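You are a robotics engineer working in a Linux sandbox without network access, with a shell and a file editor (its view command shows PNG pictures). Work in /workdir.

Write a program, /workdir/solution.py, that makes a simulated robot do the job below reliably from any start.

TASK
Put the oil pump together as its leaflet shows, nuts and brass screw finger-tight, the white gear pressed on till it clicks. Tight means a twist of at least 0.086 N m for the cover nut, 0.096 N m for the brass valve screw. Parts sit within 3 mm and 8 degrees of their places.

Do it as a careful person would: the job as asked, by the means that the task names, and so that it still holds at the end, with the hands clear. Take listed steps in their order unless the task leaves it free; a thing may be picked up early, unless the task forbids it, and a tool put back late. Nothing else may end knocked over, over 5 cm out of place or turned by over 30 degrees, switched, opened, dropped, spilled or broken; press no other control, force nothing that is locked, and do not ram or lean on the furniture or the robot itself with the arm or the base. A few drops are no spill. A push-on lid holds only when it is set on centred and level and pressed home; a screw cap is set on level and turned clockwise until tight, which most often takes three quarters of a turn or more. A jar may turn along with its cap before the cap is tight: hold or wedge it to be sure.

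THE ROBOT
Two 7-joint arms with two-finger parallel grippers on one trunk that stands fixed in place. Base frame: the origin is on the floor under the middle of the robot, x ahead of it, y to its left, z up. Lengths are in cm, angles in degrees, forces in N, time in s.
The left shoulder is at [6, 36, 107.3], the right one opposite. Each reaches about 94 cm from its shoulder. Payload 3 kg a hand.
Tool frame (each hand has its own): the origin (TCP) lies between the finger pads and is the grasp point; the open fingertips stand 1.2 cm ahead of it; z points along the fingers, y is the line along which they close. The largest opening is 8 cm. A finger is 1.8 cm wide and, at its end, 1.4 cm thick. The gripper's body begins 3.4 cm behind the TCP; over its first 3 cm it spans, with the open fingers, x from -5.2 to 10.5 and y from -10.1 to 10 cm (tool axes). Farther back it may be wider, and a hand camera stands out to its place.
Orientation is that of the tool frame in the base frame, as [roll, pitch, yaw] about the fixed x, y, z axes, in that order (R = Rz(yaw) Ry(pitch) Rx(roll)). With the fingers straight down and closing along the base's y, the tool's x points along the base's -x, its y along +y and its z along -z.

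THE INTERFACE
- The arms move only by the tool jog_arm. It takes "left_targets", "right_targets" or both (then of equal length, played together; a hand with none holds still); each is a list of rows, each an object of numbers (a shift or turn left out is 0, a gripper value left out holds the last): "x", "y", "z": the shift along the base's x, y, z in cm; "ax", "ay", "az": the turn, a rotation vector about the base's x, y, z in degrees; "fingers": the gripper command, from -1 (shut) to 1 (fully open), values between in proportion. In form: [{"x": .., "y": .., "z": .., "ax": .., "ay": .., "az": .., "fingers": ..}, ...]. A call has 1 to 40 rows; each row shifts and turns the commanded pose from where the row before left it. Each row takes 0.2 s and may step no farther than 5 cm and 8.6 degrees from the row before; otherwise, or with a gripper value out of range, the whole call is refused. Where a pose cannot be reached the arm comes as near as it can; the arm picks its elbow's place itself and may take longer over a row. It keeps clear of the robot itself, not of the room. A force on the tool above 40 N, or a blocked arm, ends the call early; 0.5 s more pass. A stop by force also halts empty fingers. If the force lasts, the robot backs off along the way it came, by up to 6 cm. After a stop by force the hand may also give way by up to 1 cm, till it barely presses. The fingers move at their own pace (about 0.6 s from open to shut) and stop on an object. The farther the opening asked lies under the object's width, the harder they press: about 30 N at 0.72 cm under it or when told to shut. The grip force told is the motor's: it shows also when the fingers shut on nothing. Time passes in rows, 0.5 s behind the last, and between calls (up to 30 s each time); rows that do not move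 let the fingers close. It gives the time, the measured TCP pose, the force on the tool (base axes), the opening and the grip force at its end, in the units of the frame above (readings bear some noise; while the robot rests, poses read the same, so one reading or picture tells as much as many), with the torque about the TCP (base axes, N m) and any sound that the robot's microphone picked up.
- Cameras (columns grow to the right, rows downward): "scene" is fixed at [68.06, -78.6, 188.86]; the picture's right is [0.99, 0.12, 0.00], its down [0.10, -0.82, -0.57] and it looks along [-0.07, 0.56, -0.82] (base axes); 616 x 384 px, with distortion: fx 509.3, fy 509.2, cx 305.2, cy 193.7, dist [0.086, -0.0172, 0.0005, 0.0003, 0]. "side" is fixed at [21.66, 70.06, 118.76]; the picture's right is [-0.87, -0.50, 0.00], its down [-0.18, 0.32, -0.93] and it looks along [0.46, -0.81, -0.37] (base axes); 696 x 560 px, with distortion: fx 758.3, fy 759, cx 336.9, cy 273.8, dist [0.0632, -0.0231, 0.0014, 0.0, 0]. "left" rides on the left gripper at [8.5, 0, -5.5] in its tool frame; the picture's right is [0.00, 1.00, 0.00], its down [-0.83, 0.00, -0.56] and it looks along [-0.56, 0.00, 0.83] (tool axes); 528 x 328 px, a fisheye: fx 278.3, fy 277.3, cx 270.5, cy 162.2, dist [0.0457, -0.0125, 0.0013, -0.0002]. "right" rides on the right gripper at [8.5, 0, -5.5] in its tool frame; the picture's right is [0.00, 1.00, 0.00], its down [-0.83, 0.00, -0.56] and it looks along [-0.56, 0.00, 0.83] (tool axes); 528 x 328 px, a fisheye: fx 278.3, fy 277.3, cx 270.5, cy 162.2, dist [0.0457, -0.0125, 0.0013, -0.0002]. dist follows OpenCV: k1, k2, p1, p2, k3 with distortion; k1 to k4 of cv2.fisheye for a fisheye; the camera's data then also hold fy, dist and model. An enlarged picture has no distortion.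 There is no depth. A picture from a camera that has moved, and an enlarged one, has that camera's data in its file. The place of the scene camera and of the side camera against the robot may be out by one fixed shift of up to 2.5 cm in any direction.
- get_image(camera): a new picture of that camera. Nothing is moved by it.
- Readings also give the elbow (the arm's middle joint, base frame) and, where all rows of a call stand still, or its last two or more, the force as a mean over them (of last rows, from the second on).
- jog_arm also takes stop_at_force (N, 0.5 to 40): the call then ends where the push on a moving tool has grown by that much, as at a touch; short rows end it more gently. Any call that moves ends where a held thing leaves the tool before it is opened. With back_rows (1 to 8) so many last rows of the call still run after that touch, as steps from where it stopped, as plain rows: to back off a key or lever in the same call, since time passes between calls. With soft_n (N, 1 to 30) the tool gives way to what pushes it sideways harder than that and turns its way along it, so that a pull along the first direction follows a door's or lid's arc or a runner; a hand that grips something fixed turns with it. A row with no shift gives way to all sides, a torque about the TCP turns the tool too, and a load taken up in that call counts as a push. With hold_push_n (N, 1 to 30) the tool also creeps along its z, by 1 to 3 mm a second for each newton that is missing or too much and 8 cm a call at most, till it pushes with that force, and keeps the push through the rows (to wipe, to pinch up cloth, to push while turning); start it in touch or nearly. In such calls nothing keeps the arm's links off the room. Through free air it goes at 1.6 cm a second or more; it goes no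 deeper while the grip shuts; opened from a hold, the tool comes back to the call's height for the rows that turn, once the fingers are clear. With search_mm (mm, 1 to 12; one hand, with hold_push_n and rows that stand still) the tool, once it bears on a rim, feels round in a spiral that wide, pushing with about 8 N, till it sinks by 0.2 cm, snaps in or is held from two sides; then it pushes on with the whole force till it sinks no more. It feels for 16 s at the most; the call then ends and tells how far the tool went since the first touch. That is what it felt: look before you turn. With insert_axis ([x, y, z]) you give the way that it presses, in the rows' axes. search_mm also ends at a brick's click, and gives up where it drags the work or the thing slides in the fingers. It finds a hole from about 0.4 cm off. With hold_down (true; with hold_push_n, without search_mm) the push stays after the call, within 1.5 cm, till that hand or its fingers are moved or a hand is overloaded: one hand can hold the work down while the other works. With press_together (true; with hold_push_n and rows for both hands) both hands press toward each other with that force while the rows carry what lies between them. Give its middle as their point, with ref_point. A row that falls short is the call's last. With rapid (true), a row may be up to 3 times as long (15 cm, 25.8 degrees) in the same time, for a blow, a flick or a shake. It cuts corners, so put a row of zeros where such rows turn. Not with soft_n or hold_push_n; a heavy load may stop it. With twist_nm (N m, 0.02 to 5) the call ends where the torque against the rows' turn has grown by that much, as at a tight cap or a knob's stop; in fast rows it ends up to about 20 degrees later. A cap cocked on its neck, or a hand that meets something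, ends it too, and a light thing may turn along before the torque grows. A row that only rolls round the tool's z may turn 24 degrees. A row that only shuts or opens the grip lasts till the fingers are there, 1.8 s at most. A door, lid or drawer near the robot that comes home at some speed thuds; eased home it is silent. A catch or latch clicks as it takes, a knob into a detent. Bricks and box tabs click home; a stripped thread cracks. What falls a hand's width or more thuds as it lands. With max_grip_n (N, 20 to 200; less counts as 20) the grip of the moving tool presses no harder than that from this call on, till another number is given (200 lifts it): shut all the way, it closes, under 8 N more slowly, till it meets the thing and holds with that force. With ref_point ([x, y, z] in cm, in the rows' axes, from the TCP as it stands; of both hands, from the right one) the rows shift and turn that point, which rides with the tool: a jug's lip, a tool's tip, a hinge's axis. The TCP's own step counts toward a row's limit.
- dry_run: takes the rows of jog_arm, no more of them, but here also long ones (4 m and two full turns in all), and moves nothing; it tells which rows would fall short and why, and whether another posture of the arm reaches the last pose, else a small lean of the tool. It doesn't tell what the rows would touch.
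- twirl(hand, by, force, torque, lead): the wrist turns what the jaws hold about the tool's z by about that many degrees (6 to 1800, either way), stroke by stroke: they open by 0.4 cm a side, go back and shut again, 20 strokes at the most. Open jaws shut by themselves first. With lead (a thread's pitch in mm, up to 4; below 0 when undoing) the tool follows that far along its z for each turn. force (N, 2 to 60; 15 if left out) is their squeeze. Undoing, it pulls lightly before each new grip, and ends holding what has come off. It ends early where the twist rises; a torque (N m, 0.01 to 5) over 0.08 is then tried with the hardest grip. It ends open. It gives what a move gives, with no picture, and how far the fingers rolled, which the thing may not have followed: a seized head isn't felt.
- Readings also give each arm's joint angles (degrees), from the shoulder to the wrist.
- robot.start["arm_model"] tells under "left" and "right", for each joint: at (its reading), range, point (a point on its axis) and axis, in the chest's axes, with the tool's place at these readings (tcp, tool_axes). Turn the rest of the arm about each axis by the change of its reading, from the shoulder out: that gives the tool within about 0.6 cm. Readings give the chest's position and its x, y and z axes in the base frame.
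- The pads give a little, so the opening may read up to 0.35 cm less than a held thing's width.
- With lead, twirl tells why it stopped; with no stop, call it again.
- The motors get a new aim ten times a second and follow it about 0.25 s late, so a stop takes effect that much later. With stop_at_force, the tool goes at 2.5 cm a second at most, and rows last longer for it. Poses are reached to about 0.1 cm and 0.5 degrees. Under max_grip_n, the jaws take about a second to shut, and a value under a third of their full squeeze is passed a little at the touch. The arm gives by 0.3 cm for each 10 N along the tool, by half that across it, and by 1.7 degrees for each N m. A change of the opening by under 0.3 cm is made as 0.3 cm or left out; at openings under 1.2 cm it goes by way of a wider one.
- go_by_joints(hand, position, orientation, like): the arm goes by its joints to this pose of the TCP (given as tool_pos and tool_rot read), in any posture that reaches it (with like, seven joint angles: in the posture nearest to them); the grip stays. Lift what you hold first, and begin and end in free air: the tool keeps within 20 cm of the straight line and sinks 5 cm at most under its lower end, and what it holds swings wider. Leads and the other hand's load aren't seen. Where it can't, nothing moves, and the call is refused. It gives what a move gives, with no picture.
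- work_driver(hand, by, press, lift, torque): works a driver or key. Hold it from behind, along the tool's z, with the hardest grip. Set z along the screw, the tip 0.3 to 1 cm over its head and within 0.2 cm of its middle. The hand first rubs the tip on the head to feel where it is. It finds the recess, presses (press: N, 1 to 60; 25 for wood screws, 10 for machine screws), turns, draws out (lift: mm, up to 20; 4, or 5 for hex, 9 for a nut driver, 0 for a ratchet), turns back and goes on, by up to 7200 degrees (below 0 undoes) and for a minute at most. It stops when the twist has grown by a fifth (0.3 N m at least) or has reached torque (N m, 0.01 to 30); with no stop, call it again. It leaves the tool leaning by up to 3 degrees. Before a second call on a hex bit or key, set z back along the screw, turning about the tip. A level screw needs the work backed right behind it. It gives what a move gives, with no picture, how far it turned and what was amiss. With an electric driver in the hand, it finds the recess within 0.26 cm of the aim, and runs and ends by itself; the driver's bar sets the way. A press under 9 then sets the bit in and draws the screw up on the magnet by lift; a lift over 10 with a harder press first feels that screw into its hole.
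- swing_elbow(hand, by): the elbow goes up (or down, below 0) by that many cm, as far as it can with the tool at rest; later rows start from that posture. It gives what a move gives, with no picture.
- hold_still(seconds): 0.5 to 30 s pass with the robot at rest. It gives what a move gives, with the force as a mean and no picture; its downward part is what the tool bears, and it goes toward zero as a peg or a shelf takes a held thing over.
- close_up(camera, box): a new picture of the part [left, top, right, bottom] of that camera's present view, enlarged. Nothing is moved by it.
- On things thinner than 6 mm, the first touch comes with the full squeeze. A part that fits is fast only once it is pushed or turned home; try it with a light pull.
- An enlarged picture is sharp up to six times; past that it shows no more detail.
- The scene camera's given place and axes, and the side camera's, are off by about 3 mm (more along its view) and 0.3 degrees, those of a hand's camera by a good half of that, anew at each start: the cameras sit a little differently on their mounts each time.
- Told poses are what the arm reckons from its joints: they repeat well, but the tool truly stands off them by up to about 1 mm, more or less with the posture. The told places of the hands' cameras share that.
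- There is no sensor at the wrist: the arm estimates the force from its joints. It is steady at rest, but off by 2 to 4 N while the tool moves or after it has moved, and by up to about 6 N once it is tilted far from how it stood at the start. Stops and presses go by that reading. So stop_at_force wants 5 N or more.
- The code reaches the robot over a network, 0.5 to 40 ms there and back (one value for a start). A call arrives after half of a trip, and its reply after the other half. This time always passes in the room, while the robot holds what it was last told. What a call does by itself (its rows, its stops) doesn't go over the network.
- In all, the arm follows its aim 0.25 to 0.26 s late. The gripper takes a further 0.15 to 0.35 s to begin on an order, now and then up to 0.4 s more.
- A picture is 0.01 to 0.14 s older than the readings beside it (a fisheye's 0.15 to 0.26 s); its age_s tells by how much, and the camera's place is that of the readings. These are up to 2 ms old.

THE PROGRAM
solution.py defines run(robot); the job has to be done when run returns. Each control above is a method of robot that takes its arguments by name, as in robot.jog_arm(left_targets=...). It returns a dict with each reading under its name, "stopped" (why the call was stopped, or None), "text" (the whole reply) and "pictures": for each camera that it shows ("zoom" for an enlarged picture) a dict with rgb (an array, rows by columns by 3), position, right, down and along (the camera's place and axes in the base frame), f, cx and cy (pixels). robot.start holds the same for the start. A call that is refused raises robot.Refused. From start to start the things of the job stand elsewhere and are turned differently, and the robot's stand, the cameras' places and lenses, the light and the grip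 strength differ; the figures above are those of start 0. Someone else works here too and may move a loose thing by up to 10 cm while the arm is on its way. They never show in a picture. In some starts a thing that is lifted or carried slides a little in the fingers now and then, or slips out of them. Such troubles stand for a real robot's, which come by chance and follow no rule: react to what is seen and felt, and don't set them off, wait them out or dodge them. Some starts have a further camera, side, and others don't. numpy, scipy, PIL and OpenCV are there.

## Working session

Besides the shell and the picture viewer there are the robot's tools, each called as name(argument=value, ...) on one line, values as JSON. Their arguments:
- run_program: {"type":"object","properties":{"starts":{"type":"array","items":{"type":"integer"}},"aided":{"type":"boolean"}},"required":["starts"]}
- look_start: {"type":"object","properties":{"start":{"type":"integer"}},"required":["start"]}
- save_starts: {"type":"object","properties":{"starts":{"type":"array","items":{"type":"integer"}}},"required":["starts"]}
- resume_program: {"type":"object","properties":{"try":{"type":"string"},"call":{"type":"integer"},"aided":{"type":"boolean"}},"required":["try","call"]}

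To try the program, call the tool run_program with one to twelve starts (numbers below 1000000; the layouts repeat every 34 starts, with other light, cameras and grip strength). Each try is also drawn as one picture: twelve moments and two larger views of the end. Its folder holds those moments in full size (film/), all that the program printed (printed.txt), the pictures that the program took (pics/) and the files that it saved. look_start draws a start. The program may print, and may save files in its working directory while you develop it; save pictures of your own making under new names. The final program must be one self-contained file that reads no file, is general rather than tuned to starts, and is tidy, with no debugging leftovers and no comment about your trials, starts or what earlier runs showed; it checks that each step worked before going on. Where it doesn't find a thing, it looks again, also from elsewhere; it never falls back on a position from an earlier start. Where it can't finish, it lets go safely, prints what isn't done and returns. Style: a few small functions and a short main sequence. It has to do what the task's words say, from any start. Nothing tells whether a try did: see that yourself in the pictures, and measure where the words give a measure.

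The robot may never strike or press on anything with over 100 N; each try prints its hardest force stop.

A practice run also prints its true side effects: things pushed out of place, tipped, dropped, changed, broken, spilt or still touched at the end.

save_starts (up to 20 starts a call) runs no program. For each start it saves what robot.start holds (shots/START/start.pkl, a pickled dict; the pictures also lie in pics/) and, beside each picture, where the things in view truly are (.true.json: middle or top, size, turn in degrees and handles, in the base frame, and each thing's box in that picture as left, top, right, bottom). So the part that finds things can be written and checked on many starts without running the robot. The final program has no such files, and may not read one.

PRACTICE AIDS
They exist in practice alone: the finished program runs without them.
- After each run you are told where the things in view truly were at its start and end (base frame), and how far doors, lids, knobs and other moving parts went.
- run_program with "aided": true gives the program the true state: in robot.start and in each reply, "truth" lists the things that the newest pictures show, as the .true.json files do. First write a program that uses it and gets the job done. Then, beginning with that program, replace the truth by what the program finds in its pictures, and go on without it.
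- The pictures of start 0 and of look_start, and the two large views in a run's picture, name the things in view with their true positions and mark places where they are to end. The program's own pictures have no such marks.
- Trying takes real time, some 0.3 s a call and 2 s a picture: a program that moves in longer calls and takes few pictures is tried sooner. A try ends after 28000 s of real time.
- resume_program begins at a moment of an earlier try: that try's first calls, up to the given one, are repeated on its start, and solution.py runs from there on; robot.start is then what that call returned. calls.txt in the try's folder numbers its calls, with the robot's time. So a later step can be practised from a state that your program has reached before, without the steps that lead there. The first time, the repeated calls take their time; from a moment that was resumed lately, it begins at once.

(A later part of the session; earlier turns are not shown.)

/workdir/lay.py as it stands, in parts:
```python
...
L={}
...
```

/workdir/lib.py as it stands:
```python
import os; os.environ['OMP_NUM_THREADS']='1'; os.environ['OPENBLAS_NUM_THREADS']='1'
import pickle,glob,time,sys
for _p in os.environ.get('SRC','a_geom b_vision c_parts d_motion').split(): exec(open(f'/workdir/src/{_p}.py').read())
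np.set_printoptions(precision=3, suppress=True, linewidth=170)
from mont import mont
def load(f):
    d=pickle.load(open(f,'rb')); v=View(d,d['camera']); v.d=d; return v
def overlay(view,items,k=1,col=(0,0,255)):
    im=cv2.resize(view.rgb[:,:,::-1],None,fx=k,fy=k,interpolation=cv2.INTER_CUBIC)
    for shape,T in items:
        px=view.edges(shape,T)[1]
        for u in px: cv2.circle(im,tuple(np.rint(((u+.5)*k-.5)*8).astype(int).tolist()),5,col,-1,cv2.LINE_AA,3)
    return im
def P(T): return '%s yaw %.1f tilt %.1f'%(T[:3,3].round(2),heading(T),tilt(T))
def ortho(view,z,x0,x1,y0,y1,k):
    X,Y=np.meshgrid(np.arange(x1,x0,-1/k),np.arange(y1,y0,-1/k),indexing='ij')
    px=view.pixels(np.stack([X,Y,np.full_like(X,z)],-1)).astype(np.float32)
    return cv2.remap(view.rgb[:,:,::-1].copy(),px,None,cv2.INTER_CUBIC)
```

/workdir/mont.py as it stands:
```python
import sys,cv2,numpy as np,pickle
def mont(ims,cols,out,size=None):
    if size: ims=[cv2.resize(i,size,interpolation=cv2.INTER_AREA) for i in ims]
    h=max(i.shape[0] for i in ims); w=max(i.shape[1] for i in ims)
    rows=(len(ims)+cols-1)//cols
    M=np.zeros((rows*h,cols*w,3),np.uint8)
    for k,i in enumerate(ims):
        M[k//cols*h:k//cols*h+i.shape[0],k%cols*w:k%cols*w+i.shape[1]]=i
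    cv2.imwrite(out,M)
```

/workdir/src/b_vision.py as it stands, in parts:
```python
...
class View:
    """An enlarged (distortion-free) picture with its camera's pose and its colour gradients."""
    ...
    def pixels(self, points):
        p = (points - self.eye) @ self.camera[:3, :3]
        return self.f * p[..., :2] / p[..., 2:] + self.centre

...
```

run_program(starts=[0,1,7,14,18,23,24,29,30,31,32,4])

```text
start 0: the program ran to its end; ended at 32 s after 54 calls; force stops 0; side effects: none; picture: runs/017_start0/film.png
truly, at the start (base frame, cm): outer rotor middle [62.7, -18.0, 75.9], turned -109.0 degrees; inner rotor middle [74.9, 28.8, 74.7], turned -81.0 degrees; pump shaft middle [77.0, 21.5, 78.3], turned -90.0 degrees; pump cover middle [74.5, -23.8, 76.0], turned 123.0 degrees; relief plunger middle [76.7, 6.2, 76.1], turned -119.0 degrees; blue relief spring middle [77.8, 14.0, 76.1], turned 37.0 degrees; cover nut middle [66.6, -9.0, 75.7], turned 40.0 degrees; cover nut middle [83.7, -35.7, 74.8], turned 64.0 degrees; white drive gear middle [63.2, -32.1, 75.9], turned -116.0 degrees; brass valve screw middle [65.6, 12.1, 76.1], turned -55.0 degrees; oil pump body middle [75.7, -5.0, 78.2], turned -90.0 degrees; oil pump leaflet middle [93.1, -5.0, 87.3], turned -90.0 degrees
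truly, at the end (base frame, cm): outer rotor middle [62.7, -18.0, 75.9], turned -109.0 degrees; inner rotor middle [74.9, 28.8, 74.7], turned -81.0 degrees; pump shaft middle [77.0, 21.5, 78.3], turned -90.0 degrees; pump cover middle [74.5, -23.8, 76.0], turned 123.0 degrees; relief plunger middle [76.7, 6.2, 76.1], turned -119.0 degrees; blue relief spring middle [77.8, 14.0, 76.1], turned 37.0 degrees; cover nut middle [66.6, -9.0, 75.7], turned 40.0 degrees; cover nut middle [83.7, -35.7, 74.8], turned 64.0 degrees; white drive gear middle [63.2, -32.1, 75.9], turned -116.0 degrees; brass valve screw middle [65.6, 12.1, 76.1], turned -55.0 degrees; oil pump body middle [75.7, -5.0, 78.2], turned -90.0 degrees; bucket tappet middle [48.7, -62.5, 75.1], turned -90.0 degrees; bucket tappet middle [54.5, -62.5, 75.1], turned -90.0 degrees; oil pump leaflet middle [93.1, -5.0, 87.3], turned -90.0 degrees; red exhaust camshaft middle [61.8, -66.5, 77.4], turned -90.0 degrees; blue inlet camshaft middle [70.2, -66.5, 77.4], turned -90.0 degrees
mount left [ 0.019  0.158 -0.195] [ 0.087 -0.026  0.005]
mount right [-0.038 -0.175 -0.081] [-0.01   0.093  0.048]
[72.692 -4.983 75.199] yaw 0.1 tilt 0.0 0.7861277415935899
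[75.731 -4.202 75.202] yaw -0.3 tilt 0.0 0.6847057895890891
[83.523 -5.134 74.008] yaw 0.2 tilt 0.0 0.6641228974026714
right 13.555848966887247 [-0.021 -0.016 -0.03 ]
right 10.405910464867148 [-0.04  -0.006 -0.02 ]
left 6.844112710922985 [ 0.042  0.024 -0.07 ]
left 12.792841602205307 [-0.016  0.044  0.05 ]
time 42.29396963119507

start 1: the program ran to its end; ended at 31 s after 55 calls; force stops 0; side effects: none; picture: runs/017_start1/film.png
truly, at the start (base frame, cm): outer rotor middle [65.5, -16.4, 75.9], turned -44.0 degrees; inner rotor middle [69.6, 14.5, 75.9], turned -49.0 degrees; pump shaft middle [77.0, 21.5, 78.3], turned -90.0 degrees; pump cover middle [74.9, -21.1, 76.0], turned -88.0 degrees; relief plunger middle [67.2, -0.8, 76.1], turned -55.0 degrees; blue relief spring middle [77.9, 27.1, 74.9], turned -164.0 degrees; cover nut middle [66.4, -29.2, 75.7], turned 39.0 degrees; cover nut middle [72.5, -30.2, 75.7], turned -128.0 degrees; white drive gear middle [68.7, -38.3, 75.3], turned 45.0 degrees; brass valve screw middle [65.0, -6.0, 76.1], turned 30.0 degrees; bucket tappet middle [54.5, -62.5, 75.1], turned -90.0 degrees; oil pump body middle [75.7, -5.0, 78.2], turned -90.0 degrees; bucket tappet middle [48.7, -62.5, 75.1], turned -90.0 degrees; red exhaust camshaft middle [61.8, -66.5, 77.4], turned -90.0 degrees; blue inlet camshaft middle [70.2, -66.5, 77.4], turned -90.0 degrees; camshaft rest middle [66.0, -67.3, 75.5], turned -90.0 degrees
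truly, at the end (base frame, cm): outer rotor middle [65.5, -16.4, 75.9], turned -44.0 degrees; inner rotor middle [69.6, 14.5, 75.9], turned -49.0 degrees; pump shaft middle [77.0, 21.5, 78.3], turned -90.0 degrees; pump cover middle [74.9, -21.1, 76.0], turned -88.0 degrees; relief plunger middle [67.2, -0.8, 76.1], turned -55.0 degrees; blue relief spring middle [77.9, 27.1, 74.9], turned -164.0 degrees; cover nut middle [66.4, -29.2, 75.7], turned 39.0 degrees; cover nut middle [72.5, -30.2, 75.7], turned -128.0 degrees; white drive gear middle [68.7, -38.3, 75.3], turned 45.0 degrees; brass valve screw middle [65.0, -6.0, 76.1], turned 30.0 degrees; oil pump body middle [75.7, -5.0, 78.2], turned -90.0 degrees; bucket tappet middle [48.7, -62.5, 75.1], turned -90.0 degrees; bucket tappet middle [54.5, -62.5, 75.1], turned -90.0 degrees; oil pump leaflet middle [93.2, -3.9, 87.3], turned -92.0 degrees; red exhaust camshaft middle [61.8, -66.5, 77.4], turned -90.0 degrees; blue inlet camshaft middle [70.2, -66.5, 77.4], turned -90.0 degrees
mount left [-0.238  0.309  0.138] [ 0.267  0.023 -0.092]
mount right [ 0.083  0.033 -0.128] [-0.049 -0.043 -0.242]
[72.506 -5.1   75.195] yaw -0.1 tilt 0.0 0.7656712819987362
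[75.496 -4.288 75.2  ] yaw -0.6 tilt 0.0 0.6832768314483221
[83.291 -3.911 73.991] yaw -1.0 tilt 0.0 0.6814718692512751
right 13.870622465937132 [-0.015 -0.042  0.005]
right 10.644813177679453 [-0.041 -0.002 -0.006]
left 6.940612387781073 [-0.016  0.038 -0.047]
left 12.833971810965323 [-0.002 -0.072  0.053]
time 41.75460362434387

start 7: the program ran to its end; ended at 31 s after 57 calls; force stops 0; side effects: none; picture: runs/017_start7/film.png
truly, at the start (base frame, cm): outer rotor middle [75.5, 8.1, 75.9], turned -71.0 degrees; inner rotor middle [88.7, 17.0, 75.1], turned -49.0 degrees; pump shaft middle [82.0, 11.5, 78.3], turned -90.0 degrees; pump cover middle [72.3, -30.7, 76.0], turned -2.0 degrees; relief plunger middle [81.8, 21.5, 74.9], turned 156.0 degrees; blue relief spring middle [80.3, 1.4, 76.1], turned 7.0 degrees; cover nut middle [71.4, -50.5, 74.5], turned 163.0 degrees; cover nut middle [84.2, -25.3, 75.7], turned -112.0 degrees; white drive gear middle [78.9, -40.5, 75.9], turned -102.0 degrees; brass valve screw middle [74.8, -2.7, 76.1], turned 107.0 degrees
truly, at the end (base frame, cm): outer rotor middle [75.5, 8.1, 75.9], turned -71.0 degrees; inner rotor middle [88.7, 17.0, 75.1], turned -49.0 degrees; pump shaft middle [82.0, 11.5, 78.3], turned -90.0 degrees; pump cover middle [72.3, -30.7, 76.0], turned -2.0 degrees; relief plunger middle [81.8, 21.5, 74.9], turned 156.0 degrees; blue relief spring middle [80.3, 1.4, 76.1], turned 7.0 degrees; cover nut middle [71.4, -50.5, 74.5], turned 163.0 degrees; cover nut middle [84.2, -25.3, 75.7], turned -112.0 degrees; white drive gear middle [78.9, -40.5, 75.9], turned -102.0 degrees; brass valve screw middle [74.8, -2.7, 76.1], turned 107.0 degrees; oil pump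 body middle [80.7, -15.0, 78.2], turned -90.0 degrees; oil pump leaflet middle [98.1, -15.0, 87.3], turned -90.0 degrees; bucket tappet middle [53.7, -72.5, 75.1], turned -90.0 degrees; bucket tappet middle [59.5, -72.5, 75.1], turned -90.0 degrees
mount left [0.035 0.17  0.007] [0.117 0.029 0.023]
mount right [ 0.01  -0.075 -0.184] [-0.088 -0.    -0.088]
[ 77.594 -15.084  75.197] yaw -0.1 tilt 0.0 0.8361465238717882
[ 80.545 -14.341  75.19 ] yaw -0.6 tilt 0.0 0.639774536021115
[ 88.348 -15.231  73.999] yaw 0.2 tilt 0.0 0.673369804594329
right 8.249688292162617 [ 0.04  -0.043 -0.067]
right 7.958443648623039 [-0.005  0.017  0.053]
right 2.3949893706182337 [0.029 0.057 0.002]
left 5.700501733211922 [ 0.034 -0.073  0.041]
time 43.16744947433472

start 14: the program ran to its end; ended at 29 s after 57 calls; force stops 0; side effects: none; picture: runs/017_start14/film.png
truly, at the start (base frame, cm): outer rotor middle [79.4, 20.1, 75.3], turned 75.0 degrees; inner rotor middle [69.5, 12.3, 75.9], turned -54.0 degrees; pump shaft middle [72.0, 21.5, 78.3], turned -90.0 degrees; pump cover middle [71.9, -23.3, 76.0], turned 163.0 degrees; relief plunger middle [73.6, 29.9, 74.9], turned -26.0 degrees; blue relief spring middle [78.6, 26.8, 74.9], turned -114.0 degrees; cover nut middle [61.6, -17.3, 75.7], turned -30.0 degrees; cover nut middle [74.3, -31.3, 75.7], turned 70.0 degrees; white drive gear middle [61.9, -37.7, 75.4], turned -103.0 degrees; brass valve screw middle [64.0, 16.6, 76.1], turned 81.0 degrees; oil pump body middle [70.7, -5.0, 78.2], turned -90.0 degrees
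truly, at the end (base frame, cm): outer rotor middle [79.4, 20.1, 75.3], turned 75.0 degrees; inner rotor middle [69.5, 12.3, 75.9], turned -54.0 degrees; pump shaft middle [72.0, 21.5, 78.3], turned -90.0 degrees; pump cover middle [71.9, -23.3, 76.0], turned 163.0 degrees; relief plunger middle [73.6, 29.9, 74.9], turned -26.0 degrees; blue relief spring middle [78.6, 26.8, 74.9], turned -114.0 degrees; cover nut middle [61.6, -17.3, 75.7], turned -30.0 degrees; cover nut middle [74.3, -31.3, 75.7], turned 70.0 degrees; white drive gear middle [61.9, -37.7, 75.4], turned -103.0 degrees; brass valve screw middle [64.0, 16.6, 76.1], turned 81.0 degrees; bucket tappet middle [43.7, -62.5, 75.1], turned -90.0 degrees; oil pump body middle [70.7, -5.0, 78.2], turned -90.0 degrees; bucket tappet middle [49.5, -62.5, 75.1], turned -90.0 degrees; red exhaust camshaft middle [56.8, -66.5, 77.4], turned -90.0 degrees; blue inlet camshaft middle [65.2, -66.5, 77.4], turned -90.0 degrees; camshaft rest middle [61.0, -67.3, 75.5], turned -90.0 degrees
mount left [-0.099 -0.121 -0.223] [ 0.041 -0.002  0.052]
mount right [ 0.22 -0.17 -0.14] [-0.019  0.039 -0.087]
[67.618 -4.892 75.202] yaw 0.1 tilt 0.0 0.7715148943130782
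[70.632 -4.115 75.206] yaw -0.0 tilt 0.1 0.72498774491127
[78.76  -8.944 74.007] yaw 1.0 tilt 0.0 0.6960392906773687
right 18.574095244123136 [-0.018 -0.096 -0.021]
right 15.15633626141124 [0.026 0.044 0.009]
left 11.418026433511002 [-0.029  0.044  0.039]
left 17.765100949101317 [ 0.035 -0.026  0.02 ]
time 41.38001275062561

start 18: the program ran to its end; ended at 31 s after 55 calls; force stops 0; side effects: none; picture: runs/017_start18/film.png
truly, at the start (base frame, cm): outer rotor middle [80.5, 20.1, 74.7], turned -94.0 degrees; inner rotor middle [89.1, 13.3, 74.7], turned -14.0 degrees; pump shaft middle [82.0, 11.5, 78.3], turned -90.0 degrees; pump cover middle [70.9, -49.0, 75.5], turned 55.0 degrees; relief plunger middle [75.7, 20.1, 74.9], turned -93.0 degrees; blue relief spring middle [75.7, 2.5, 76.1], turned 45.0 degrees; cover nut middle [79.2, -29.1, 75.7], turned 80.0 degrees; cover nut middle [65.9, -7.2, 74.5], turned -60.0 degrees; white drive gear middle [84.3, -43.2, 75.9], turned -37.0 degrees; brass valve screw middle [72.5, 9.3, 76.1], turned 133.0 degrees
truly, at the end (base frame, cm): outer rotor middle [80.5, 20.1, 74.7], turned -94.0 degrees; inner rotor middle [89.1, 13.3, 74.7], turned -14.0 degrees; pump shaft middle [82.0, 11.5, 78.3], turned -90.0 degrees; pump cover middle [70.9, -49.0, 75.5], turned 55.0 degrees; relief plunger middle [75.7, 20.1, 74.9], turned -93.0 degrees; blue relief spring middle [75.7, 2.5, 76.1], turned 45.0 degrees; cover nut middle [79.2, -29.1, 75.7], turned 80.0 degrees; cover nut middle [65.9, -7.2, 74.5], turned -60.0 degrees; white drive gear middle [84.3, -43.2, 75.9], turned -37.0 degrees; brass valve screw middle [72.5, 9.3, 76.1], turned 133.0 degrees; oil pump body middle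 [80.7, -15.0, 78.2], turned -90.0 degrees; oil pump leaflet middle [98.1, -15.0, 87.3], turned -90.0 degrees; bucket tappet middle [53.7, -72.5, 75.1], turned -90.0 degrees; bucket tappet middle [59.5, -72.5, 75.1], turned -90.0 degrees
mount left [-0.065  0.056  0.076] [-0.112  0.011  0.062]
mount right [0.014 0.084 0.083] [ 0.047 -0.02  -0.113]
[ 77.518 -15.188  75.195] yaw -0.2 tilt 0.0 0.7205062831483291
[ 80.011 -14.276  75.205] yaw -1.7 tilt 0.0 0.5532206782646248
[ 88.179 -15.323  73.998] yaw 0.4 tilt 0.0 0.6114477970738893
right 8.349520095007342 [-0.007 -0.022 -0.005]
right 8.057730520657088 [ 0.002 -0.022 -0.056]
right 2.487119646036973 [-0.019 -0.002  0.043]
left 5.708879694821732 [-0.03  -0.011  0.052]
time 41.44012260437012

start 23: the program ran to its end; ended at 34 s after 58 calls; force stops 0; side effects: none; picture: runs/017_start23/film.png
truly, at the start (base frame, cm): outer rotor middle [80.4, 16.1, 74.7], turned 163.0 degrees; inner rotor middle [55.7, -4.9, 75.1], turned -103.0 degrees; pump shaft middle [72.0, 16.5, 78.3], turned -90.0 degrees; pump cover middle [64.8, -32.5, 76.0], turned 139.0 degrees; relief plunger middle [62.8, 22.4, 74.9], turned -25.0 degrees; blue relief spring middle [55.8, 7.2, 74.9], turned 139.0 degrees; cover nut middle [71.6, -23.8, 75.7], turned -170.0 degrees; cover nut middle [75.2, -33.9, 75.7], turned 3.0 degrees; white drive gear middle [61.7, -44.5, 74.7], turned -62.0 degrees; brass valve screw middle [67.8, 1.2, 76.1], turned 139.0 degrees; oil pump body middle [70.7, -10.0, 78.2], turned -90.0 degrees; oil pump leaflet middle [88.1, -10.0, 87.3], turned -90.0 degrees
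truly, at the end (base frame, cm): outer rotor middle [80.4, 16.1, 74.7], turned 163.0 degrees; inner rotor middle [55.7, -4.9, 75.1], turned -103.0 degrees; pump shaft middle [72.0, 16.5, 78.3], turned -90.0 degrees; pump cover middle [64.8, -32.5, 76.0], turned 139.0 degrees; relief plunger middle [62.8, 22.4, 74.9], turned -25.0 degrees; blue relief spring middle [55.8, 7.2, 74.9], turned 139.0 degrees; cover nut middle [71.6, -23.8, 75.7], turned -170.0 degrees; cover nut middle [75.2, -33.9, 75.7], turned 3.0 degrees; white drive gear middle [61.7, -44.5, 74.7], turned -62.0 degrees; brass valve screw middle [67.8, 1.2, 76.1], turned 139.0 degrees; oil pump body middle [70.7, -10.0, 78.2], turned -90.0 degrees; bucket tappet middle [43.7, -67.5, 75.1], turned -90.0 degrees; bucket tappet middle [49.5, -67.5, 75.1], turned -90.0 degrees; oil pump leaflet middle [88.1, -10.0, 87.3], turned -90.0 degrees; red exhaust camshaft middle [56.8, -71.5, 77.4], turned -90.0 degrees; blue inlet camshaft middle [65.2, -71.5, 77.4], turned -90.0 degrees
mount left [-0.196  0.021  0.301] [0.139 0.013 0.02 ]
mount right [-0.106 -0.114 -0.2  ] [-0.179  0.037  0.069]
[67.498 -9.957 75.197] yaw 0.1 tilt 0.0 0.8185597367588978
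[70.547 -9.145 75.203] yaw 0.1 tilt 0.0 0.747234542771104
[ 78.259 -10.03   73.997] yaw 0.2 tilt 0.0 0.721526187031204
right 18.5772899038409 [-0.016  0.089  0.084]
right 16.715294238328454 [-0.035 -0.071 -0.076]
left 9.120733094378949 [ 0.027  0.029 -0.027]
left 16.805237634183428 [-0.082 -0.121  0.052]
time 45.22303605079651

start 24: the program ran to its end; ended at 34 s after 57 calls; force stops 0; side effects: none; picture: runs/017_start24/film.png
truly, at the start (base frame, cm): outer rotor middle [60.8, 11.1, 75.9], turned -114.0 degrees; inner rotor middle [56.0, -3.7, 75.9], turned 166.0 degrees; pump shaft middle [67.0, 21.5, 78.3], turned -90.0 degrees; pump cover middle [62.7, -18.1, 76.0], turned -105.0 degrees; relief plunger middle [72.6, 27.1, 74.6], turned 163.0 degrees; blue relief spring middle [56.5, 16.8, 76.1], turned -67.0 degrees; cover nut middle [68.5, -27.8, 75.7], turned 103.0 degrees; cover nut middle [50.8, -16.5, 74.5], turned 6.0 degrees; white drive gear middle [55.9, -38.5, 75.3], turned -175.0 degrees; brass valve screw middle [69.9, 8.5, 76.1], turned 13.0 degrees; oil pump body middle [65.7, -5.0, 78.2], turned -90.0 degrees; oil pump leaflet middle [83.1, -5.0, 87.3], turned -90.0 degrees
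truly, at the end (base frame, cm): outer rotor middle [60.8, 11.1, 75.9], turned -114.0 degrees; inner rotor middle [56.0, -3.7, 75.9], turned 166.0 degrees; pump shaft middle [67.0, 21.5, 78.3], turned -90.0 degrees; pump cover middle [62.7, -18.1, 76.0], turned -105.0 degrees; relief plunger middle [72.6, 27.1, 74.6], turned 163.0 degrees; blue relief spring middle [56.5, 16.8, 76.1], turned -67.0 degrees; cover nut middle [68.5, -27.8, 75.7], turned 103.0 degrees; cover nut middle [50.8, -16.5, 74.5], turned 6.0 degrees; white drive gear middle [55.9, -38.5, 75.3], turned -175.0 degrees; brass valve screw middle [69.9, 8.5, 76.1], turned 13.0 degrees; bucket tappet middle [44.5, -62.5, 75.1], turned -90.0 degrees; bucket tappet middle [38.7, -62.5, 75.1], turned -90.0 degrees; oil pump body middle [65.7, -5.0, 78.2], turned -90.0 degrees; red exhaust camshaft middle [51.8, -66.5, 77.4], turned -90.0 degrees; oil pump leaflet middle [83.1, -5.0, 87.3], turned -90.0 degrees; blue inlet camshaft middle [60.2, -66.5, 77.4], turned -90.0 degrees
mount left [ 0.146 -0.017 -0.094] [ 0.018 -0.016  0.06 ]
mount right [ 0.145 -0.071 -0.163] [-0.159 -0.005  0.088]
[62.46  -5.033 75.197] yaw 0.1 tilt 0.0 0.759105735733287
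[65.59  -4.234 75.213] yaw -0.4 tilt 0.1 0.7317864076727064
[73.264 -5.095 73.994] yaw 0.1 tilt 0.0 0.6943990603678049
right 23.68273080559974 [-0.016  0.161  0.154]
right 20.012162978819 [ 0.009 -0.169 -0.106]
left 15.873502840336712 [-0.026  0.031  0.014]
left 22.73541304289793 [ 0.048 -0.129  0.014]
time 40.41120195388794

start 29: the program ran to its end; ended at 32 s after 54 calls; force stops 0; side effects: none; picture: runs/017_start29/film.png
truly, at the start (base frame, cm): outer rotor middle [66.8, 18.8, 75.6], turned 24.0 degrees; inner rotor middle [73.5, 10.2, 75.9], turned -142.0 degrees; pump shaft middle [82.0, 16.5, 78.3], turned -90.0 degrees; pump cover middle [82.0, -38.8, 76.0], turned -154.0 degrees; relief plunger middle [77.0, 3.8, 76.1], turned -16.0 degrees; blue relief spring middle [80.0, -23.6, 76.1], turned 25.0 degrees; cover nut middle [72.1, -18.2, 75.7], turned -41.0 degrees; cover nut middle [68.0, -5.6, 75.7], turned 4.0 degrees; white drive gear middle [71.3, -28.1, 75.9], turned -73.0 degrees; brass valve screw middle [75.8, -22.0, 76.1], turned 176.0 degrees; oil pump body middle [80.7, -10.0, 78.2], turned -90.0 degrees
truly, at the end (base frame, cm): outer rotor middle [66.8, 18.8, 75.6], turned 24.0 degrees; inner rotor middle [73.5, 10.2, 75.9], turned -142.0 degrees; pump shaft middle [82.0, 16.5, 78.3], turned -90.0 degrees; pump cover middle [82.0, -38.8, 76.0], turned -154.0 degrees; relief plunger middle [77.0, 3.8, 76.1], turned -16.0 degrees; blue relief spring middle [80.0, -23.6, 76.1], turned 25.0 degrees; cover nut middle [72.1, -18.2, 75.7], turned -41.0 degrees; cover nut middle [68.0, -5.6, 75.7], turned 4.0 degrees; white drive gear middle [71.3, -28.1, 75.9], turned -73.0 degrees; brass valve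 screw middle [75.8, -22.0, 76.1], turned 176.0 degrees; oil pump body middle [80.7, -10.0, 78.2], turned -90.0 degrees; oil pump leaflet middle [98.1, -7.0, 87.3], turned -91.0 degrees; bucket tappet middle [53.7, -67.5, 75.1], turned -90.0 degrees; bucket tappet middle [59.5, -67.5, 75.1], turned -90.0 degrees
mount left [-0.099  0.015  0.234] [0.085 0.077 0.004]
mount right [ 0.001 -0.036 -0.003] [-0.127  0.004  0.006]
[77.302 -9.85  75.192] yaw -0.1 tilt 0.0 0.6705023127032481
[79.866 -8.944 75.204] yaw -0.6 tilt 0.0 0.5875583084431831
[87.916 -6.737 73.988] yaw -0.9 tilt 0.0 0.6141833078442901
right 8.986785617843054 [-0.026  0.029  0.037]
right 7.269600580467937 [0.049 0.019 0.006]
left 0.5978175326339539 [ 0.005 -0.011  0.005]
left 7.292388713688595 [-0.079 -0.031  0.004]
time 36.74368929862976

start 30: the program ran to its end; ended at 33 s after 57 calls; force stops 0; side effects: none; picture: runs/017_start30/film.png
truly, at the start (base frame, cm): outer rotor middle [75.0, 25.1, 75.9], turned -132.0 degrees; inner rotor middle [82.5, 17.1, 75.9], turned 151.0 degrees; pump shaft middle [82.0, 26.5, 78.3], turned -90.0 degrees; pump cover middle [69.0, -1.9, 76.0], turned 23.0 degrees; relief plunger middle [80.7, 21.7, 76.1], turned -80.0 degrees; blue relief spring middle [78.7, 11.1, 76.1], turned 154.0 degrees; cover nut middle [75.7, -16.2, 75.7], turned -168.0 degrees; cover nut middle [65.7, -14.6, 74.7], turned 87.0 degrees; white drive gear middle [70.3, -24.1, 75.9], turned -165.0 degrees; brass valve screw middle [85.9, 35.7, 74.9], turned 62.0 degrees; oil pump body middle [80.7, 0.0, 78.2], turned -90.0 degrees; oil pump leaflet middle [98.1, 0.0, 87.3], turned -90.0 degrees
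truly, at the end (base frame, cm): outer rotor middle [75.0, 25.1, 75.9], turned -132.0 degrees; inner rotor middle [82.5, 17.1, 75.9], turned 151.0 degrees; pump shaft middle [82.0, 26.5, 78.3], turned -90.0 degrees; pump cover middle [69.0, -1.9, 76.0], turned 23.0 degrees; relief plunger middle [80.7, 21.7, 76.1], turned -80.0 degrees; blue relief spring middle [78.7, 11.1, 76.1], turned 154.0 degrees; cover nut middle [75.7, -16.2, 75.7], turned -168.0 degrees; cover nut middle [65.7, -14.6, 74.7], turned 87.0 degrees; white drive gear middle [70.3, -24.1, 75.9], turned -165.0 degrees; brass valve screw middle [85.9, 35.7, 74.9], turned 62.0 degrees; bucket tappet middle [53.7, -57.5, 75.1], turned -90.0 degrees; oil pump body middle [80.7, 0.0, 78.2], turned -90.0 degrees; bucket tappet middle [59.5, -57.5, 75.1], turned -90.0 degrees; oil pump leaflet middle [98.1, 0.0, 87.3], turned -90.0 degrees; red exhaust camshaft middle [66.8, -61.5, 77.4], turned -90.0 degrees
mount left [ 0.241  0.191 -0.014] [-0.002 -0.015  0.049]
mount right [ 0.02   0.196 -0.135] [ 0.032  0.034 -0.214]
[77.531 -0.027 75.198] yaw -0.1 tilt 0.0 0.8230397848002078
[80.565  0.658 75.2  ] yaw -1.4 tilt 0.0 0.6239458533408316
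[88.379 -0.192 73.994] yaw 0.1 tilt 0.0 0.6542332966435482
right 8.609086332693323 [-0.04  -0.043  0.001]
right 4.296441679542042 [0.001 0.007 0.002]
left 4.2672246229776505 [-0.068 -0.063 -0.028]
left 8.549572214276573 [ 0.053  0.037 -0.007]
time 37.79801917076111

start 31: the program ran to its end; ended at 33 s after 57 calls; force stops 0; side effects: none; picture: runs/017_start31/film.png
truly, at the start (base frame, cm): outer rotor middle [64.1, 28.4, 74.7], turned 51.0 degrees; inner rotor middle [61.7, -13.3, 75.9], turned -83.0 degrees; pump shaft middle [72.0, 21.5, 78.3], turned -90.0 degrees; pump cover middle [69.7, -24.0, 76.0], turned -2.0 degrees; relief plunger middle [56.7, 4.0, 74.9], turned -57.0 degrees; blue relief spring middle [70.4, 17.4, 76.1], turned -58.0 degrees; cover nut middle [69.8, -33.2, 75.7], turned 154.0 degrees; cover nut middle [55.5, -1.0, 74.7], turned 110.0 degrees; white drive gear middle [61.4, -24.3, 75.9], turned 109.0 degrees; brass valve screw middle [66.0, 8.7, 76.1], turned -139.0 degrees; oil pump body middle [70.7, -5.0, 78.2], turned -90.0 degrees; oil pump leaflet middle [88.7, -4.2, 87.3], turned -90.0 degrees
truly, at the end (base frame, cm): outer rotor middle [64.1, 28.4, 74.7], turned 51.0 degrees; inner rotor middle [61.7, -13.3, 75.9], turned -83.0 degrees; pump shaft middle [72.0, 21.5, 78.3], turned -90.0 degrees; pump cover middle [69.7, -24.0, 76.0], turned -2.0 degrees; relief plunger middle [56.7, 4.0, 74.9], turned -57.0 degrees; blue relief spring middle [70.4, 17.4, 76.1], turned -58.0 degrees; cover nut middle [69.8, -33.2, 75.7], turned 154.0 degrees; cover nut middle [55.5, -1.0, 74.7], turned 110.0 degrees; white drive gear middle [61.4, -24.3, 75.9], turned 109.0 degrees; brass valve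 screw middle [66.0, 8.7, 76.1], turned -139.0 degrees; bucket tappet middle [43.7, -62.5, 75.1], turned -90.0 degrees; oil pump body middle [70.7, -5.0, 78.2], turned -90.0 degrees; bucket tappet middle [49.5, -62.5, 75.1], turned -90.0 degrees; red exhaust camshaft middle [56.8, -66.5, 77.4], turned -90.0 degrees; oil pump leaflet middle [88.7, -4.2, 87.3], turned -90.0 degrees; blue inlet camshaft middle [65.2, -66.5, 77.4], turned -90.0 degrees
mount left [ 0.152 -0.025  0.079] [0.058 0.056 0.133]
mount right [ 0.113  0.062 -0.042] [-0.016  0.021 -0.123]
[67.473 -4.952 75.198] yaw 0.2 tilt 0.0 0.6145157538226138
[70.33  -4.205 75.213] yaw -0.3 tilt 0.1 0.6317997787425921
[78.646 -4.241 74.002] yaw 0.2 tilt 0.0 0.6305552169371279
right 18.70697388633203 [-0.115  0.168  0.043]
right 15.30985819707243 [ 0.028 -0.172 -0.067]
left 11.522397826311213 [0.041 0.198 0.093]
left 17.908583497720635 [-0.057 -0.231 -0.097]
time 42.8701057434082

start 32: the program ran to its end; ended at 31 s after 56 calls; force stops 0; side effects: none; picture: runs/017_start32/film.png
truly, at the start (base frame, cm): outer rotor middle [82.4, -8.0, 75.9], turned -121.0 degrees; inner rotor middle [66.5, 5.8, 75.3], turned 99.0 degrees; pump shaft middle [82.0, 31.5, 78.3], turned -90.0 degrees; pump cover middle [68.9, -22.4, 76.0], turned 158.0 degrees; relief plunger middle [65.8, 27.6, 74.9], turned -36.0 degrees; blue relief spring middle [75.8, 30.9, 76.1], turned -41.0 degrees; cover nut middle [76.3, -9.8, 75.7], turned -47.0 degrees; cover nut middle [71.3, -2.7, 75.7], turned -164.0 degrees; white drive gear middle [79.9, -22.2, 75.9], turned 72.0 degrees; brass valve screw middle [70.9, 37.6, 74.9], turned 132.0 degrees; oil pump body middle [80.7, 5.0, 78.2], turned -90.0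 degrees
truly, at the end (base frame, cm): outer rotor middle [82.4, -8.0, 75.9], turned -121.0 degrees; inner rotor middle [66.5, 5.8, 75.3], turned 99.0 degrees; pump shaft middle [82.0, 31.5, 78.3], turned -90.0 degrees; pump cover middle [68.9, -22.4, 76.0], turned 158.0 degrees; relief plunger middle [65.8, 27.6, 74.9], turned -36.0 degrees; blue relief spring middle [75.8, 30.9, 76.1], turned -41.0 degrees; cover nut middle [76.3, -9.8, 75.7], turned -47.0 degrees; cover nut middle [71.3, -2.7, 75.7], turned -164.0 degrees; white drive gear middle [79.9, -22.2, 75.9], turned 72.0 degrees; brass valve screw middle [70.9, 37.6, 74.9], turned 132.0 degrees; bucket tappet middle [53.7, -52.5, 75.1], turned -90.0 degrees; oil pump body middle [80.7, 5.0, 78.2], turned -90.0 degrees; bucket tappet middle [59.5, -52.5, 75.1], turned -90.0 degrees; red exhaust camshaft middle [66.8, -56.5, 77.4], turned -90.0 degrees; oil pump leaflet middle [98.6, 4.1, 87.3], turned -89.0 degrees; camshaft rest middle [71.0, -57.3, 75.5], turned -90.0 degrees
mount left [ 0.008  0.083 -0.012] [ 0.007 -0.035 -0.025]
mount right [ 0.207 -0.068 -0.251] [ 0.022 -0.01  -0.069]
[77.437  4.853 75.195] yaw 0.1 tilt 0.0 0.7656601461463117
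[80.327  5.525 75.192] yaw -0.9 tilt 0.0 0.5993275393147189
[88.469  3.698 73.99 ] yaw 0.9 tilt 0.0 0.6603332053126332
right 8.057615294415335 [-0.008 -0.069  0.061]
right 2.5762465028467716 [-0.023  0.041 -0.007]
left 5.892306014072304 [0.013 0.011 0.025]
left 8.965377577697971 [-0.002  0.021 -0.032]
time 37.93782591819763

start 4: the program ran to its end; ended at 35 s after 56 calls; force stops 0; side effects: none; picture: runs/017_start4/film.png
truly, at the start (base frame, cm): outer rotor middle [66.4, 5.3, 75.9], turned -62.0 degrees; inner rotor middle [59.2, 12.2, 75.9], turned -126.0 degrees; pump shaft middle [72.0, 16.5, 78.3], turned -90.0 degrees; pump cover middle [69.7, -31.2, 76.0], turned -145.0 degrees; relief plunger middle [67.2, 19.6, 76.1], turned -19.0 degrees; blue relief spring middle [78.2, 15.3, 74.9], turned -25.0 degrees; cover nut middle [67.9, -23.2, 75.7], turned -91.0 degrees; cover nut middle [61.8, -37.8, 75.7], turned 151.0 degrees; white drive gear middle [60.2, -9.4, 75.9], turned 24.0 degrees; brass valve screw middle [72.9, 22.4, 74.9], turned -126.0 degrees; oil pump body middle [70.7, -10.0, 78.2], turned -90.0 degrees; oil pump leaflet middle [88.1, -10.0, 87.3], turned -90.0 degrees
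truly, at the end (base frame, cm): outer rotor middle [66.4, 5.3, 75.9], turned -62.0 degrees; inner rotor middle [59.2, 12.2, 75.9], turned -126.0 degrees; pump shaft middle [72.0, 16.5, 78.3], turned -90.0 degrees; pump cover middle [69.7, -31.2, 76.0], turned -145.0 degrees; relief plunger middle [67.2, 19.6, 76.1], turned -19.0 degrees; blue relief spring middle [78.2, 15.3, 74.9], turned -25.0 degrees; cover nut middle [67.9, -23.2, 75.7], turned -91.0 degrees; cover nut middle [61.8, -37.8, 75.7], turned 151.0 degrees; white drive gear middle [60.2, -9.4, 75.9], turned 24.0 degrees; brass valve screw middle [72.9, 22.4, 74.9], turned -126.0 degrees; oil pump body middle [70.7, -10.0, 78.2], turned -90.0 degrees; bucket tappet middle [43.7, -67.5, 75.1], turned -90.0 degrees; bucket tappet middle [49.5, -67.5, 75.1], turned -90.0 degrees; oil pump leaflet middle [88.1, -10.0, 87.3], turned -90.0 degrees; red exhaust camshaft middle [56.8, -71.5, 77.4], turned -90.0 degrees; blue inlet camshaft middle [65.2, -71.5, 77.4], turned -90.0 degrees
mount left [-0.091  0.034 -0.116] [0.07  0.035 0.042]
mount right [ 0.138 -0.028 -0.152] [ 0.039 -0.036 -0.105]
[67.285 -9.953 75.196] yaw 0.2 tilt 0.0 0.7411687936825053
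[70.362 -9.164 75.207] yaw -0.6 tilt 0.0 0.7004761448933783
[ 78.115 -10.099  73.99 ] yaw 0.3 tilt 0.0 0.704567825824484
right 18.727821136508467 [0.017 0.196 0.016]
right 16.905698273029465 [ 0.009 -0.224 -0.035]
left 9.31342553890132 [-0.028  0.016  0.024]
left 17.065201400631857 [ 0.094 -0.124 -0.067]
time 43.37625193595886
```

```bash
cd /workdir; python3 - <<'E'
s=open('lib.py').read()
s=s.replace("d=pickle.load(open(f,'rb')); v=View(d,d['camera'])","d=pickle.load(open(f,'rb'))\n    if 'png' in d: d['rgb']=cv2.imdecode(d['png'],1)\n    v=View(d,d['camera'])")
open('lib.py','w').write(s)
E
cat > e5.py <<'E'
from lib import *
import lay
ims=[]
for s,name in ((0,'cover nut'),(30,'cover nut'),(31,'cover nut'),(7,'inner rotor'),(23,'inner rotor'),(32,'inner rotor'),(24,'relief plunger'),(14,'outer rotor'),(29,'outer rotor'),(14,'white drive gear'),(18,'pump cover'),(4,'blue relief spring'),(14,'blue relief spring'),(23,'relief plunger'),(31,'relief plunger'),(18,'relief plunger'),(1,'pump shaft'),(32,'pump shaft')):
    t=max([t for t in lay.L[s] if t['name']==name],key=lambda t:t['tilt'])
    fs=glob.glob(f'runs/017_start{s}/*_z.pkl')
    vs=[load(f) for f in fs]
    v=min(vs,key=lambda v:np.linalg.norm(v.pixels(np.array(t['centre']))-264))
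    u=v.pixels(np.array(t['centre'])).astype(int).clip(160,528-160)
    im=v.rgb[u[1]-160:u[1]+160,u[0]-160:u[0]+160,::-1].copy(); cv2.putText(im,f'{s} {name} {len(fs)}',(4,16),0,.5,(0,0,255)); ims.append(im)
mont(ims,6,'v/a.png')
E
python3 e5.py
```

```text
(no output)
```

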